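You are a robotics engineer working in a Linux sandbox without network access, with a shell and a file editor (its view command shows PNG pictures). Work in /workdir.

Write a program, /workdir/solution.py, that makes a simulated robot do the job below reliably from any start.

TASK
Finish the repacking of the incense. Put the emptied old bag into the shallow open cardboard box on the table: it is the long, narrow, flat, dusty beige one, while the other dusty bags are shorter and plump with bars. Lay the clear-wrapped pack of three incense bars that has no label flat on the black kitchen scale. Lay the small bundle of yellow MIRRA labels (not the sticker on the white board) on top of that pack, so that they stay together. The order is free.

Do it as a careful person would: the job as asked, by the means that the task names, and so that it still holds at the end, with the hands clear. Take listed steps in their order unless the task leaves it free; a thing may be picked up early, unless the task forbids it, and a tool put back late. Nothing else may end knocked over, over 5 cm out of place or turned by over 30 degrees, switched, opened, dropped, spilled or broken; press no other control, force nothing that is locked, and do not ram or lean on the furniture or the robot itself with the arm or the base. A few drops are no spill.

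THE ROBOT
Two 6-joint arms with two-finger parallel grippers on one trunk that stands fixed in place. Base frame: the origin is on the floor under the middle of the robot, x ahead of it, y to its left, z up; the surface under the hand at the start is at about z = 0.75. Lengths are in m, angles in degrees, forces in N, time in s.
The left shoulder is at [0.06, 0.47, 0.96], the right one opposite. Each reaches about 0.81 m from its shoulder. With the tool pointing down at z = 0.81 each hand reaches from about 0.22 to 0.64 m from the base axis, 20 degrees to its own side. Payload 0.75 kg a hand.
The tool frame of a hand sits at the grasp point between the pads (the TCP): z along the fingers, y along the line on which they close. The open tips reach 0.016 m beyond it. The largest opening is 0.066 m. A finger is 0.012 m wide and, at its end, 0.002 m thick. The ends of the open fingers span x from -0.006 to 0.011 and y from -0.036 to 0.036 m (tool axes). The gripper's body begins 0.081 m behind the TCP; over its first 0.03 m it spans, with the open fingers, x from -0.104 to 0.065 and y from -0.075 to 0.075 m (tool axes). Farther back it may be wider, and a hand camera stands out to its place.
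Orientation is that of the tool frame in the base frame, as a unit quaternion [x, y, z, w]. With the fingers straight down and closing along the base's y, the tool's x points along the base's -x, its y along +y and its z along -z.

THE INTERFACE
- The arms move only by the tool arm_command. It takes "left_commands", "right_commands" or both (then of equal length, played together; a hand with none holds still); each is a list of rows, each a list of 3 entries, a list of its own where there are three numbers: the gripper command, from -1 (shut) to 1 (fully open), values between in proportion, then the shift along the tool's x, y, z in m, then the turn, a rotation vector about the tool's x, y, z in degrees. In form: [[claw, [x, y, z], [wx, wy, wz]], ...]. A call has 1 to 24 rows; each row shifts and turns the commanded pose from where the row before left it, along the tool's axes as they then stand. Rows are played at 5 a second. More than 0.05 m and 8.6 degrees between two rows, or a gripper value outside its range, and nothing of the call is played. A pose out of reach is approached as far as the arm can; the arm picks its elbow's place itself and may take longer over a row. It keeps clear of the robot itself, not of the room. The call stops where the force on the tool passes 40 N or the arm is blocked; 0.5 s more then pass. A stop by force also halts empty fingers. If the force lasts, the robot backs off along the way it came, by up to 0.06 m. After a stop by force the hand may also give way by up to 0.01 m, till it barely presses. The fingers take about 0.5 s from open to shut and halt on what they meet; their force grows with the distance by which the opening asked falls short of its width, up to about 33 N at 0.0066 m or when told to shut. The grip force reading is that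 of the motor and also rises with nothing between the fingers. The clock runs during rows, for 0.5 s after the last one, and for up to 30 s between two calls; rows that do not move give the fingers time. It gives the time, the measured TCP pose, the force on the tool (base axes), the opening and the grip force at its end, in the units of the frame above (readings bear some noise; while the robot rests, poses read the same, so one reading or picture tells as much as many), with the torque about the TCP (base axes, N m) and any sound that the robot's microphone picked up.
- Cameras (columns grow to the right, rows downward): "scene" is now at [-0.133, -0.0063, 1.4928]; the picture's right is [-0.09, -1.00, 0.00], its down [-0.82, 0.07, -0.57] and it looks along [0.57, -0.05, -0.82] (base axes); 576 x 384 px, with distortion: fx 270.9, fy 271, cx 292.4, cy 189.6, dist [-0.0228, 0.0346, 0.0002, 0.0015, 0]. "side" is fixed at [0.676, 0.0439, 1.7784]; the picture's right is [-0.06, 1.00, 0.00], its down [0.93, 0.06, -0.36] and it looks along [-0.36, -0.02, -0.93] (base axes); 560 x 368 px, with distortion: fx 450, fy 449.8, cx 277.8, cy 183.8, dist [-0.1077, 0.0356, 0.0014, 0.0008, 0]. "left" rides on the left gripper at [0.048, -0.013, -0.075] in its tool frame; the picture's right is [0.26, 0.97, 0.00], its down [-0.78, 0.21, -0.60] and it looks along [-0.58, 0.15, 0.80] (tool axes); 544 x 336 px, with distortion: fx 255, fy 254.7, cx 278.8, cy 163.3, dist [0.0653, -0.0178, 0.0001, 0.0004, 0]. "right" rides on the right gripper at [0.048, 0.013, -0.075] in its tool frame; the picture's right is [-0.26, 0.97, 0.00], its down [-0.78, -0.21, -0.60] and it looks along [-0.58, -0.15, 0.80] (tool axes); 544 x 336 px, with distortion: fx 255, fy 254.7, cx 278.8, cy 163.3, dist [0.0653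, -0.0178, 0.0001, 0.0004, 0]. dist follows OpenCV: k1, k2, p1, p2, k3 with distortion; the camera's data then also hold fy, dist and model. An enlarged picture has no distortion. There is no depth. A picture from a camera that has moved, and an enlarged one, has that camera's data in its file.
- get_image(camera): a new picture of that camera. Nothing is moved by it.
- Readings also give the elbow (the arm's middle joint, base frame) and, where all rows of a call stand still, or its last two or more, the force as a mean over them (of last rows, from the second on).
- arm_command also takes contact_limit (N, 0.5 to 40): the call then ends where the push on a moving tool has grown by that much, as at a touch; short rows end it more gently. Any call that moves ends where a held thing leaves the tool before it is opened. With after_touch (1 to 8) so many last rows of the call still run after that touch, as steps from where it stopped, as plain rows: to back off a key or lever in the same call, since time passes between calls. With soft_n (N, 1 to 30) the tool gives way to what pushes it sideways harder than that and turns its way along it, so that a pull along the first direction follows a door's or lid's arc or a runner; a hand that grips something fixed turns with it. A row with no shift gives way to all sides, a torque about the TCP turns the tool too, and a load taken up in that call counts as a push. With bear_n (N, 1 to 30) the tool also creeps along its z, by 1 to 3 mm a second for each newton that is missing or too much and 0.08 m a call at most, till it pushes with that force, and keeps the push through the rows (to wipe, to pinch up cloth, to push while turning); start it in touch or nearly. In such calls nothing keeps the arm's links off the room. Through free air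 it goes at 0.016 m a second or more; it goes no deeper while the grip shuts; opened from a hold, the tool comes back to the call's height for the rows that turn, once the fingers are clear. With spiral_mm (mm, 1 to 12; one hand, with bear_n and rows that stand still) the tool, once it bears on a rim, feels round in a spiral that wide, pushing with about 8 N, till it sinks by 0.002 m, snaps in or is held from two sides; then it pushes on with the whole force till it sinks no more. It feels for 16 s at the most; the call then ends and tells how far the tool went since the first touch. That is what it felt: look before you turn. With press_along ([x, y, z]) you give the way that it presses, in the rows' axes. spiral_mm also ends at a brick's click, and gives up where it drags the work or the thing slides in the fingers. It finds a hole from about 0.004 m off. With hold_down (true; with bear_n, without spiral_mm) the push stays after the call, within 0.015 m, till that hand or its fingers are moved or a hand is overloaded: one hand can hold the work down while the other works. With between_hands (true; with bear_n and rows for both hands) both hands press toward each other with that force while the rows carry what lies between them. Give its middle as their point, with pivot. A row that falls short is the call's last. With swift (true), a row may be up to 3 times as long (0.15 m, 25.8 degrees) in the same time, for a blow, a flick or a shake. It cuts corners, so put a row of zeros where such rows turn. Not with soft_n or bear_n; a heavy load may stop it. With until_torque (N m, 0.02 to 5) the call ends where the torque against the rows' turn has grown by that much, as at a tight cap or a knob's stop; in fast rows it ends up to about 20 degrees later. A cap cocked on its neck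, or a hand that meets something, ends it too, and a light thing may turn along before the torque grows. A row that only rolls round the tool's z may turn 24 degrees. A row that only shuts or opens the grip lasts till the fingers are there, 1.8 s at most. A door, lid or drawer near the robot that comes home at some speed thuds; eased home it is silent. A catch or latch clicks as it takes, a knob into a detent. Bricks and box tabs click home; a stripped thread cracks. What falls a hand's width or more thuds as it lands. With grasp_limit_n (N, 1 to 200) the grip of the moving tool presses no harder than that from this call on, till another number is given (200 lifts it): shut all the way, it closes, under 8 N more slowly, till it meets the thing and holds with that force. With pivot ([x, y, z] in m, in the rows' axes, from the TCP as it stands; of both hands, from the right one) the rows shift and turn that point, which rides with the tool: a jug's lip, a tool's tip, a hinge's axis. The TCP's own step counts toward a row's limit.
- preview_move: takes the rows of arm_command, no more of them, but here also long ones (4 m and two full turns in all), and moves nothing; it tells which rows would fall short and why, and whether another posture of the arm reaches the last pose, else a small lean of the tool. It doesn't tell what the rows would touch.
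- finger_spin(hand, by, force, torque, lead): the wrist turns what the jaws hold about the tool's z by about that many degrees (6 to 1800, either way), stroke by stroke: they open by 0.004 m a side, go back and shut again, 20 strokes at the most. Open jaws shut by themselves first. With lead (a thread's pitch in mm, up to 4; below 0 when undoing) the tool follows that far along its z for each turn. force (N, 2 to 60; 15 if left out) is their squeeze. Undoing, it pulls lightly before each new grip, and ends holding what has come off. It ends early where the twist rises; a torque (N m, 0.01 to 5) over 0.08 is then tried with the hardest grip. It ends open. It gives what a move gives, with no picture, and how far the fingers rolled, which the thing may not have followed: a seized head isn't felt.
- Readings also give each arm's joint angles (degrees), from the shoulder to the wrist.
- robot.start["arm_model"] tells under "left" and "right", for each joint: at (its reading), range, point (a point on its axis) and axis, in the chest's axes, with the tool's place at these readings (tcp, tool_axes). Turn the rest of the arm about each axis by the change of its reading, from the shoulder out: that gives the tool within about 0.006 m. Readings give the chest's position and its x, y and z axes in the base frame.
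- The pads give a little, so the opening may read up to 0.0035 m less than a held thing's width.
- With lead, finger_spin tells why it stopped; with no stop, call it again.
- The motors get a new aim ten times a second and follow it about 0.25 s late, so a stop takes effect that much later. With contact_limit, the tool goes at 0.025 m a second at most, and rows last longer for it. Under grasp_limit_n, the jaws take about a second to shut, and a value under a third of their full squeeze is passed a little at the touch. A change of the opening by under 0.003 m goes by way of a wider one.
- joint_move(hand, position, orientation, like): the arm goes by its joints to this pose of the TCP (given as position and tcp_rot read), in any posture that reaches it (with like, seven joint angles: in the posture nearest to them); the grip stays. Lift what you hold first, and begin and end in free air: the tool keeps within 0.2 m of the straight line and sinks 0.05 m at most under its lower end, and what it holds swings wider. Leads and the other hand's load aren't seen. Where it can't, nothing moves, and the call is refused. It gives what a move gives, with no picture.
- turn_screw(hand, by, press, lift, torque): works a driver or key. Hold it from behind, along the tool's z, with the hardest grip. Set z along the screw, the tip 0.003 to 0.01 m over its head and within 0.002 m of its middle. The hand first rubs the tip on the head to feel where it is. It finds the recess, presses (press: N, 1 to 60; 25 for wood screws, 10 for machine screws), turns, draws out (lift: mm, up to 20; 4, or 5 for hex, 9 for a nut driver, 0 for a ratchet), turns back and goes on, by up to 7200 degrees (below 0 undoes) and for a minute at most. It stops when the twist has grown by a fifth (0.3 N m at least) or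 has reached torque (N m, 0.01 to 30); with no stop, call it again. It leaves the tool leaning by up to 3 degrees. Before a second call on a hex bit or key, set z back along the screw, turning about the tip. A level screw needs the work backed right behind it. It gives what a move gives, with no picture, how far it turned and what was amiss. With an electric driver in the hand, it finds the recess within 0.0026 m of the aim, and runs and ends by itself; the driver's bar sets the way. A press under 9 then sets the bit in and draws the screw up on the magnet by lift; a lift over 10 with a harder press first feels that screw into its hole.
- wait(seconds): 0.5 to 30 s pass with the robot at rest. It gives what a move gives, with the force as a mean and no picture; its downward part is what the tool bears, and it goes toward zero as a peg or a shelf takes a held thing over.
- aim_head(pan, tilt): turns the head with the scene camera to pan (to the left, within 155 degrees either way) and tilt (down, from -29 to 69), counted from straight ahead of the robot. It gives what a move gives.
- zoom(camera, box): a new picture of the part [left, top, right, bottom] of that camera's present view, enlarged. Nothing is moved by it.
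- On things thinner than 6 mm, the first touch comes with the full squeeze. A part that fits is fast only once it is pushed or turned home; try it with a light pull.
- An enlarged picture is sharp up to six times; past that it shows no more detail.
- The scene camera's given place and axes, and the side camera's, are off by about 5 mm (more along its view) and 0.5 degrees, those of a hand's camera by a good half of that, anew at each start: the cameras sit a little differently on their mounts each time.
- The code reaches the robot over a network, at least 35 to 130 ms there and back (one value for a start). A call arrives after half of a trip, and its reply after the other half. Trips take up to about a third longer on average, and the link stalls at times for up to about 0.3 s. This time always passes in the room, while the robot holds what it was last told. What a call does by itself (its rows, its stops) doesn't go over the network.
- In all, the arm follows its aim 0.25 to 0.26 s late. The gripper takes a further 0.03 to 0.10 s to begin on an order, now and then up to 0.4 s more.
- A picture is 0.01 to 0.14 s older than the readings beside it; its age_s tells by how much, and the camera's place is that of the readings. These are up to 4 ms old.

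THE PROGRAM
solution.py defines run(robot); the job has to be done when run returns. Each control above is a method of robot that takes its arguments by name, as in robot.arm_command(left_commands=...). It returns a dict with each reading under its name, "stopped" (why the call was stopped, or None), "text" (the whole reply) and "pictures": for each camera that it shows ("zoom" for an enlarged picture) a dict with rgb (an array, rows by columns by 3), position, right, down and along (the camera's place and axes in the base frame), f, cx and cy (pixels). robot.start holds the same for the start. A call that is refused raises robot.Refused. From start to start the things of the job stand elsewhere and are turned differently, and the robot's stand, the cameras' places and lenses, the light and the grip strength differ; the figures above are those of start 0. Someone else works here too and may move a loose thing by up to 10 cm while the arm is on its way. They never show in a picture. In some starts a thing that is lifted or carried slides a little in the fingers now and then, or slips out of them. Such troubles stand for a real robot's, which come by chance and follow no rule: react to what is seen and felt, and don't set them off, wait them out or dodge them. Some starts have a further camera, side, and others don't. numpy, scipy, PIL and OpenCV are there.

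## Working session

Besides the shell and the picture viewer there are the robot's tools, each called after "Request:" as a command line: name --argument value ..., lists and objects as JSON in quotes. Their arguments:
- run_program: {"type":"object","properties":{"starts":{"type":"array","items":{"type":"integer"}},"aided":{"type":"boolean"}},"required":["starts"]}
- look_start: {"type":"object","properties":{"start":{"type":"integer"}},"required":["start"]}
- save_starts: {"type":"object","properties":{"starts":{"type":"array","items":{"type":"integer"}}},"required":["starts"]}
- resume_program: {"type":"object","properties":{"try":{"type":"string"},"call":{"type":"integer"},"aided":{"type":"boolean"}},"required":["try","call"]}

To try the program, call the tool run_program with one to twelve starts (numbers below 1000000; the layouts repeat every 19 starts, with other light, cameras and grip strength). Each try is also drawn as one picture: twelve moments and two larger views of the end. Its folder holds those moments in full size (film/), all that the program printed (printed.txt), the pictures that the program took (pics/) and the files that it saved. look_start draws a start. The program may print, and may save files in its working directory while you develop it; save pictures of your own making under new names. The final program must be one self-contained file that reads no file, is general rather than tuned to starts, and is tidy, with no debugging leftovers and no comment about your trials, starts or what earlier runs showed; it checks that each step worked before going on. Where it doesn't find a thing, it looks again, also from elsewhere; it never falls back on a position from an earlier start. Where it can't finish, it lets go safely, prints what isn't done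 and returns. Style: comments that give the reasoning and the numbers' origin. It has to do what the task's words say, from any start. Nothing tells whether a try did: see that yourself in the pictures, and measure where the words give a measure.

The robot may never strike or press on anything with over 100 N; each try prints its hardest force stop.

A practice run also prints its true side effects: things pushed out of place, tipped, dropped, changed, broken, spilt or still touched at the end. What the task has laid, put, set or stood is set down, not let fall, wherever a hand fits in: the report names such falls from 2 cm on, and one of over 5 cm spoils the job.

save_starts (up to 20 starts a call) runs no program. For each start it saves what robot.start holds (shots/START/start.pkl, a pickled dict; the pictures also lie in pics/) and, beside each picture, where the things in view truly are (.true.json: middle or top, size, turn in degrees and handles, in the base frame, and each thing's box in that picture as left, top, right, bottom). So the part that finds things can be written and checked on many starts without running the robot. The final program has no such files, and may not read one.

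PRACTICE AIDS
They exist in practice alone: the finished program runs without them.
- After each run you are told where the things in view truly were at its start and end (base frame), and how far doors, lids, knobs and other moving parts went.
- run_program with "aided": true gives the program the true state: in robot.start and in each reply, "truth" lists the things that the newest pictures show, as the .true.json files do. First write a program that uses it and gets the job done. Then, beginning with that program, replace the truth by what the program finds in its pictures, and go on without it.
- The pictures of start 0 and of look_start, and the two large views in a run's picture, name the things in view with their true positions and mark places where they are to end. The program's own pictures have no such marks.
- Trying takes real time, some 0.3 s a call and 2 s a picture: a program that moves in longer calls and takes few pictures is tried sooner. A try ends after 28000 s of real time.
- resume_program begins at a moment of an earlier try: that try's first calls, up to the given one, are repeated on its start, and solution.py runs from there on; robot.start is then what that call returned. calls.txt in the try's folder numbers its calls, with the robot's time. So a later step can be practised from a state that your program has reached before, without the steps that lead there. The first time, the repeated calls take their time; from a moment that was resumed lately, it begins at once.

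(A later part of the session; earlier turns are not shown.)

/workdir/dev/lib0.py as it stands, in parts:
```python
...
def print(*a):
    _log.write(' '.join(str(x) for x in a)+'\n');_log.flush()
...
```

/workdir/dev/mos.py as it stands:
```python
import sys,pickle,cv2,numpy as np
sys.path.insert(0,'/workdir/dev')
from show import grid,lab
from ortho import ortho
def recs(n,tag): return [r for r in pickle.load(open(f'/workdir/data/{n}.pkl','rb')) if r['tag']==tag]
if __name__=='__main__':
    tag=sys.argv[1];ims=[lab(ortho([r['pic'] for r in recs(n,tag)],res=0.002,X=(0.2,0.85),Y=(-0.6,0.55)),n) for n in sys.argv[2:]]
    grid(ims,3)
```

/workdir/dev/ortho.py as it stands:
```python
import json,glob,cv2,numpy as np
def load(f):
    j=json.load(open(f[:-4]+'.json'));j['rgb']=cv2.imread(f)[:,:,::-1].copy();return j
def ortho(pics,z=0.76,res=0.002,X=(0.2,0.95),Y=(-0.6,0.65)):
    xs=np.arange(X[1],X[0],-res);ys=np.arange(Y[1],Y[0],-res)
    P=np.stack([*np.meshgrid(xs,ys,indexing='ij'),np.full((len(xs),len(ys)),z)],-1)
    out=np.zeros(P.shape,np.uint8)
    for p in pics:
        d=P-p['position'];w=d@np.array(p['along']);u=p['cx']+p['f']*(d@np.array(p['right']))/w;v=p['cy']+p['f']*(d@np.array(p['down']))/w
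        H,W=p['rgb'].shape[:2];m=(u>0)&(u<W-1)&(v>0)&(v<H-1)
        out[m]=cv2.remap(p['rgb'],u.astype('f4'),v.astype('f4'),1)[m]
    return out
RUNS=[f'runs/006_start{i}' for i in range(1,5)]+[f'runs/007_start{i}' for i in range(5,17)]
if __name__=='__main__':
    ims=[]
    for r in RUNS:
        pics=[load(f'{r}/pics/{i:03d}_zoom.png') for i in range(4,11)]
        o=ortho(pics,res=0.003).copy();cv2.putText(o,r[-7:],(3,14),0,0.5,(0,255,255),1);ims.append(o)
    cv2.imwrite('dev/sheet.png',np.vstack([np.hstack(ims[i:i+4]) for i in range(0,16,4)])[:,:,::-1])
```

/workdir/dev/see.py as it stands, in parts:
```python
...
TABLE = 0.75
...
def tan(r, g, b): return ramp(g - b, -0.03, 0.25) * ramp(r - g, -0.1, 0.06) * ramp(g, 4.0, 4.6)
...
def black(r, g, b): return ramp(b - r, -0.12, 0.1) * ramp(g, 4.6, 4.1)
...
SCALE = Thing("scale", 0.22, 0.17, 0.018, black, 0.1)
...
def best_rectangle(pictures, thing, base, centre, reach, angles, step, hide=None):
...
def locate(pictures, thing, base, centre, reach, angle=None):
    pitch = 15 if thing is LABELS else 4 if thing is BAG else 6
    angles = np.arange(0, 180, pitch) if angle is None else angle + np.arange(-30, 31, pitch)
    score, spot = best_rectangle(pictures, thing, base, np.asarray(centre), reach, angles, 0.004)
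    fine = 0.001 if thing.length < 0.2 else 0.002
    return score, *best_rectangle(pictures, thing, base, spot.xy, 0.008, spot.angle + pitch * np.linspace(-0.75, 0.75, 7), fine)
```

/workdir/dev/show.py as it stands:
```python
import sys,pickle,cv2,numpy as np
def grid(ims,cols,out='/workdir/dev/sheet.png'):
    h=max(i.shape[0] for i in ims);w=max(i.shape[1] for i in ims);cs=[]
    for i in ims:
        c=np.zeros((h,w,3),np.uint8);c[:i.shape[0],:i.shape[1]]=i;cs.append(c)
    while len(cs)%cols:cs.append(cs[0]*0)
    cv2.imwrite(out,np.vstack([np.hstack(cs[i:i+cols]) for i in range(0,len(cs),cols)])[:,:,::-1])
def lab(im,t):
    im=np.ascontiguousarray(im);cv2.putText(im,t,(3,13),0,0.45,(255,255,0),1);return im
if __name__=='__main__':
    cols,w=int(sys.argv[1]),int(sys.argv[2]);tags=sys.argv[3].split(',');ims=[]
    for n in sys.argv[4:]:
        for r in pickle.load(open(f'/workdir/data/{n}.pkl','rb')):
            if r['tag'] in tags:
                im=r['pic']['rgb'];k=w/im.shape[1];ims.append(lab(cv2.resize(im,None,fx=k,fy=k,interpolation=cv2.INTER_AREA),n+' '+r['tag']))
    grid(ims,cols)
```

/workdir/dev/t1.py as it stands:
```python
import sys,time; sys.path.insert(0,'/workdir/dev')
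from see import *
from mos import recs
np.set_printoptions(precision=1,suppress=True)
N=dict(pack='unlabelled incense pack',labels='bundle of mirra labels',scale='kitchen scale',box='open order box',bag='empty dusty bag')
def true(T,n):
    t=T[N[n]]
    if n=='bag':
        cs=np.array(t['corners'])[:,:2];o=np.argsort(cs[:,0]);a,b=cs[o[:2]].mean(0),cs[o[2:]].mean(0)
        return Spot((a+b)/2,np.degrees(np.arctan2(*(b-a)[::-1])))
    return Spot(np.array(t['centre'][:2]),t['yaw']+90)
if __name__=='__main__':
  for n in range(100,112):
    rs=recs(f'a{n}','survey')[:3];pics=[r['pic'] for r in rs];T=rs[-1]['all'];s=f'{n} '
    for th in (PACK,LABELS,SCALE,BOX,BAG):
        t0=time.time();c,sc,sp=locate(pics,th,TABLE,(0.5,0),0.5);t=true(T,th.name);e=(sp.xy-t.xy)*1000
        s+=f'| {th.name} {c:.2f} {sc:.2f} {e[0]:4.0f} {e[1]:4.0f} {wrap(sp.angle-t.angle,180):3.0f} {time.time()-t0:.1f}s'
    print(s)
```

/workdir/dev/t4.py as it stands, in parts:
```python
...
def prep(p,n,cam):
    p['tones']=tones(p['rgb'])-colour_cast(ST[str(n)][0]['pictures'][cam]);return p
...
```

View /workdir/dev/sheet.png

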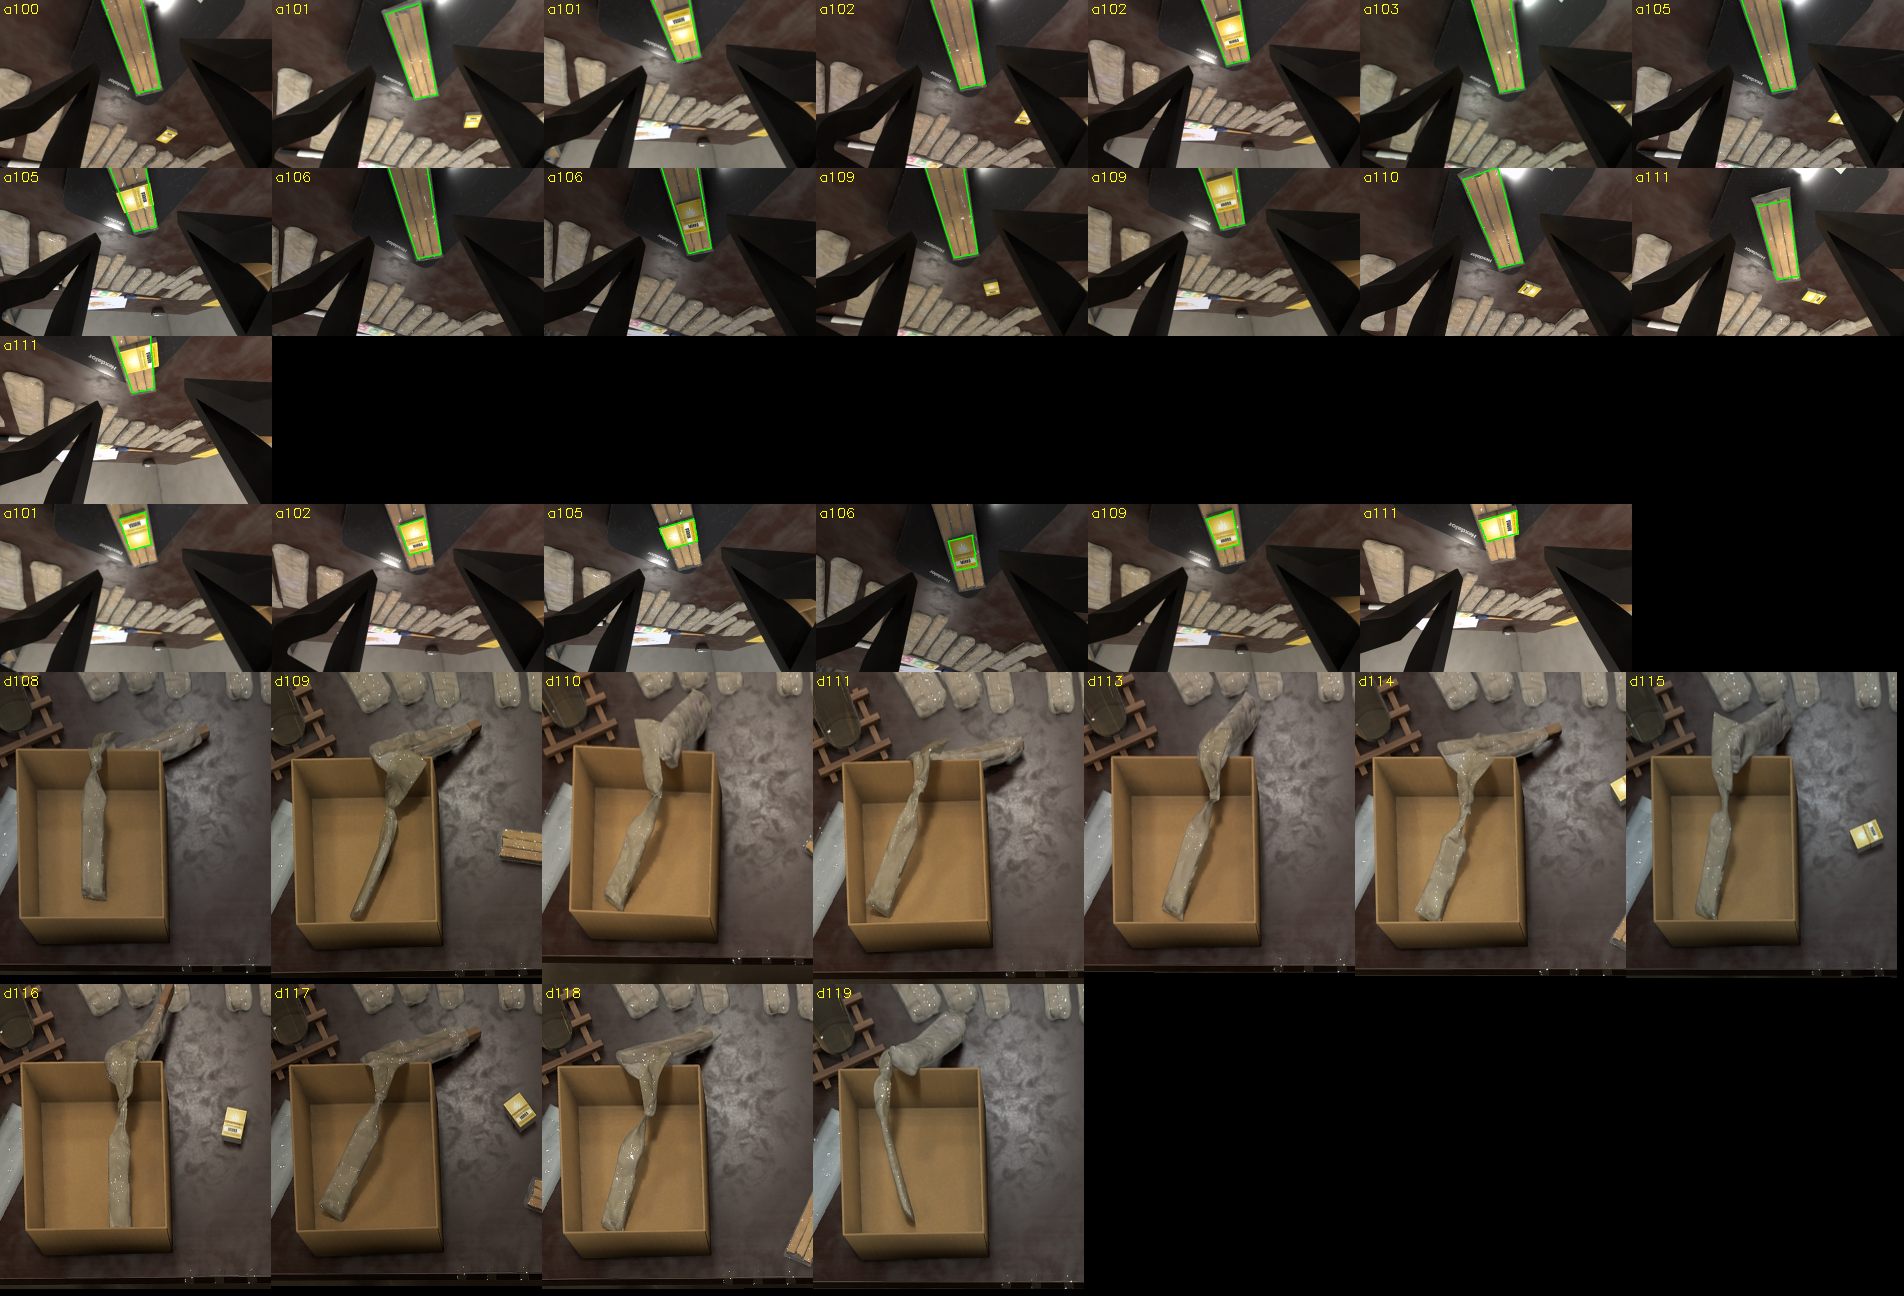

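```bash
cd /workdir; for n in 108 109 110 111 113 114 115 116 117 118 119; do echo $n $(grep -E "end (empty|dusty pino)" data/d$n.log | cut -c9-170); done; grep -E "^l t|W4 empty" data/d115.log | cut -c1-170; python - <<'E'
import sys; sys.path.insert(0,'/workdir/dev')
from mos import recs
T=recs('d115','final')[-1]['all']; print(T['empty dusty bag']); print(T['order box']); print(recs('d115','scene')[0]['all']['dusty pino bag'])
E
ls runs | tail -3; ls runs/019_start115; cat runs/019_start115/printed.txt | head
```

```text
108 empty dusty bag [0.47, 0.219, 0.814] [[0.582, 0.195, 0.801], [0.357, 0.261, 0.763], [0.353, 0.219, 0.756], [0.578, 0.176, 0.812]] 0.848
109 empty dusty bag [0.454, 0.203, 0.789] [[0.562, 0.165, 0.827], [0.337, 0.273, 0.757], [0.325, 0.251, 0.792], [0.539, 0.126, 0.819]] 0.832
110 empty dusty bag [0.487, 0.282, 0.809] [[0.603, 0.273, 0.843], [0.394, 0.366, 0.759], [0.368, 0.332, 0.758], [0.601, 0.238, 0.838]] 0.848
111 empty dusty bag [0.502, 0.242, 0.819] [[0.613, 0.197, 0.815], [0.393, 0.326, 0.787], [0.387, 0.295, 0.758], [0.6, 0.167, 0.845]] 0.855
113 empty dusty bag [0.444, 0.207, 0.809] [[0.558, 0.183, 0.838], [0.339, 0.286, 0.758], [0.319, 0.248, 0.757], [0.543, 0.144, 0.855]] 0.855
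114 empty dusty bag [0.439, 0.272, 0.798] [[0.556, 0.236, 0.825], [0.329, 0.346, 0.781], [0.316, 0.313, 0.758], [0.53, 0.198, 0.83]] 0.834
115 empty dusty bag [0.451, 0.232, 0.818] [[0.573, 0.225, 0.861], [0.342, 0.295, 0.758], [0.325, 0.255, 0.757], [0.565, 0.187, 0.849]] 0.862
116 empty dusty bag [0.436, 0.183, 0.816] [[0.55, 0.18, 0.835], [0.317, 0.222, 0.757], [0.313, 0.18, 0.756], [0.547, 0.141, 0.861]] 0.862
117 empty dusty bag [0.447, 0.228, 0.813] [[0.565, 0.192, 0.814], [0.346, 0.321, 0.782], [0.332, 0.288, 0.758], [0.546, 0.151, 0.824]] 0.841
118 empty dusty bag [0.441, 0.225, 0.804] [[0.559, 0.191, 0.827], [0.334, 0.301, 0.76], [0.316, 0.262, 0.757], [0.539, 0.156, 0.845]] 0.847
119 empty dusty bag [0.468, 0.258, 0.824] [[0.583, 0.243, 0.816], [0.58, 0.281, 0.805], [0.342, 0.246, 0.794], [0.333, 0.234, 0.795]] 0.856
l t=2.2 p=[0.3034 0.4491 1.0768] err=[ 3.4 -0.9 -3.2] h=0 a=0 F=[11.1, -0.8, 4.5] gap=0.0658 gf=0.1 
l t=6.5 p=[0.4989 0.0658 0.8726] err=[-1.3 -0.2  4.8] h=5 a=11 F=[-20.5, 19.3, -1.6] gap=0.0658 gf=0.1 
l t=7.8 p=[0.5269 0.067  0.8015] err=[-2.  -1.7  3.2] h=5 a=15 F=[-20.1, 20.1, 2.8] gap=0.0543 gf=0.1 
l t=9.5 p=[0.5291 0.0671 0.7668] err=[ 0.2 -1.6 -3.5] h=5 a=15 F=[-2.2, 2.3, 1.5] gap=0.0541 gf=0.0 
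l t=10.7 p=[0.5295 0.0683 0.7668] err=[ 0.6 -0.4 -3.5] h=5 a=15 F=[-6.0, 5.9, -0.1] gap=0.0015 gf=22.0 
l t=12.1 p=[0.5475 0.0729 0.8337] err=[ -3.8   2.  -25.4] h=5 a=24 F=[7.1, -6.8, -6.1] gap=0.0015 gf=21.5 
l t=13.6 p=[0.5719 0.0966 0.9189] err=[ -1.7  -0.  -25.3] h=-10 a=26 F=[11.4, -10.0, -4.1] gap=0.0015 gf=21.6 
l t=15.1 p=[0.571  0.1887 0.9247] err=[  0.9  -2.8 -18.6] h=-30 a=15 F=[24.5, -13.5, -0.5] gap=0.0015 gf=22.1 
l t=16.6 p=[0.4762 0.2151 0.9326] err=[  1.4   0.2 -10.7] h=-32 a=15 F=[16.3, -9.7, 1.0] gap=0.0015 gf=21.9 
l t=18.6 p=[0.4521 0.221  0.8075] err=[ 2.5 -3.5  9.2] h=-32 a=15 F=[3.1, -0.5, 5.9] gap=0.0015 gf=22.1 
     W4 empty dusty bag [0.429, 0.233, 0.803] [[0.541, 0.218, 0.854], [0.318, 0.301, 0.758], [0.298, 0.269, 0.778], [0.537, 0.187, 0.853]] 0.864
l t=21.9 p=[0.3006 0.4485 1.0736] err=[ 0.6 -1.5 -6.4] h=0 a=0 F=[1.1, -0.8, -8.0] gap=0.0658 gf=0.1 
{'name': 'empty dusty bag', 'centre': [0.451, 0.232, 0.818], 'corners': [[0.573, 0.225, 0.861], [0.342, 0.295, 0.758], [0.325, 0.255, 0.757], [0.565, 0.187, 0.849]], 'top_z': 0.862}
{'name': 'order box', 'top': [0.417, 0.226, 0.756], 'size': [0.206, 0.246], 'yaw': -89.0}
{'name': 'dusty pino bag', 'centre': [0.705, 0.049, 0.757], 'corners': [[0.81, 0.035, 0.751], [0.803, 0.091, 0.752], [0.598, 0.054, 0.756], [0.606, 0.016, 0.757]], 'top_z': 0.768}
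019_start117
019_start118
019_start119
calls.txt
film
film.png
log.txt
pics
printed.txt
rec.pkl
solution.py
[0.028, 0.925, 0.065, 0.065]
```

```bash
cd /workdir; cut -c1-200 runs/019_start115/calls.txt | head -20; ls runs/019_start115/pics | head; for f in dev/e[1-7].py dev/m2.py dev/m3.py; do echo "== $f $(wc -l < $f)"; done; ls runs | tr '\n' ' ' | sed -E 's/_start[0-9]+//g' | tr ' ' '\n' | uniq -c | tr '\n' ' '
```

```text
1 2.2 s arm_command
2 3.4 s aim_head
3 3.5 s get_image
4 6.5 s arm_command
5 6.6 s get_image
6 7.8 s arm_command
7 7.9 s get_image
8 9.5 s arm_command
9 10.7 s arm_command
10 12.1 s arm_command
11 12.2 s get_image
12 13.6 s arm_command
13 15.1 s arm_command
14 15.2 s zoom
15 16.6 s arm_command
16 16.6 s zoom
17 16.8 s get_image
18 18.6 s arm_command
19 18.7 s zoom
20 21.9 s arm_command
000_left.json
000_left.png
000_right.json
000_right.png
000_scene.json
000_scene.png
000_side.json
000_side.png
003_scene.json
003_scene.png
== dev/e1.py 38
== dev/e2.py 23
== dev/e3.py 43
== dev/e4.py 73
== dev/e5.py 49
== dev/e6.py 53
== dev/e7.py 28
== dev/m2.py 275
== dev/m3.py 268
      1 002       1 003       1 004       1 005       4 006      12 007       9 008       8 010       1 011      12 013      12 014      12 015       1 016       1 017       1 018      12 019 
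```

```bash
cd /workdir/dev; python - <<'E'
import see
from t4 import *
import t4
for name,f in (('black',see.black),('or tan',lambda r,g,b:np.maximum(see.black(r,g,b),see.tan(r,g,b)))):
  for FL in (0.011,0.04,0.065):
    see.FL=FL;th=SCALE._replace(colour=f);o=[]
    for fn,tag in [(f'a{n}','final') for n in (100,101,103,106,110)]+[(f'a{n}','survey') for n in (100,104,107,108,110)]:
        rs=recs(fn,tag)[:3];pics=[prep(r['pic'],fn[1:],'scene') for r in rs];t=true(rs[-1]['all'],'scale')
        c,sc,sp=locate(pics,th,.75,(0.5,0),0.5);fs=best_rectangle(pics,th,TABLE,np.array([0.5,0]),0.5,np.arange(0,180,6),0.004,hide=t.xy)[0]
        o.append('%.2f/%.2f %3.0f'%(sc,fs,np.hypot(*(sp.xy-t.xy))*1000))
    print(name,FL,' | '.join(o))
E
```

```text
black 0.011 0.13/0.03   9 | 0.28/0.05  12 | 0.19/0.05   4 | 0.19/0.06   7 | 0.20/0.06   8 | 0.39/0.03  11 | 0.60/0.05   7 | 0.54/0.04  15 | 0.52/0.06   0 | 0.56/0.06   8
black 0.04 0.18/0.04   9 | 0.33/0.07  12 | 0.23/0.07   4 | 0.24/0.07   7 | 0.24/0.08   8 | 0.50/0.04  11 | 0.70/0.06   7 | 0.65/0.03  15 | 0.64/0.07   0 | 0.65/0.08   8
black 0.065 0.38/0.05   9 | 0.62/0.09  12 | 0.52/0.10   4 | 0.45/0.09   7 | 0.57/0.10   8 | 0.52/0.05  11 | 0.70/0.08   7 | 0.66/0.04  15 | 0.64/0.09   2 | 0.65/0.10   8
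or tan 0.011 0.37/0.22  11 | 0.58/0.18  12 | 0.49/0.19   4 | 0.50/0.24   7 | 0.51/0.18   8 | 0.39/0.23  11 | 0.59/0.25   7 | 0.54/0.22  15 | 0.51/0.23   0 | 0.56/0.22   8
or tan 0.04 0.45/0.20  11 | 0.72/0.19  12 | 0.61/0.19   4 | 0.61/0.23   7 | 0.64/0.21   8 | 0.45/0.22  11 | 0.68/0.22   7 | 0.63/0.21  15 | 0.63/0.22   0 | 0.64/0.21   8
or tan 0.065 0.42/0.20  12 | 0.65/0.20  10 | 0.59/0.20   4 | 0.58/0.20   7 | 0.59/0.20   8 | 0.39/0.20  11 | 0.59/0.20   6 | 0.54/0.18  15 | 0.57/0.19   2 | 0.57/0.19   8
```

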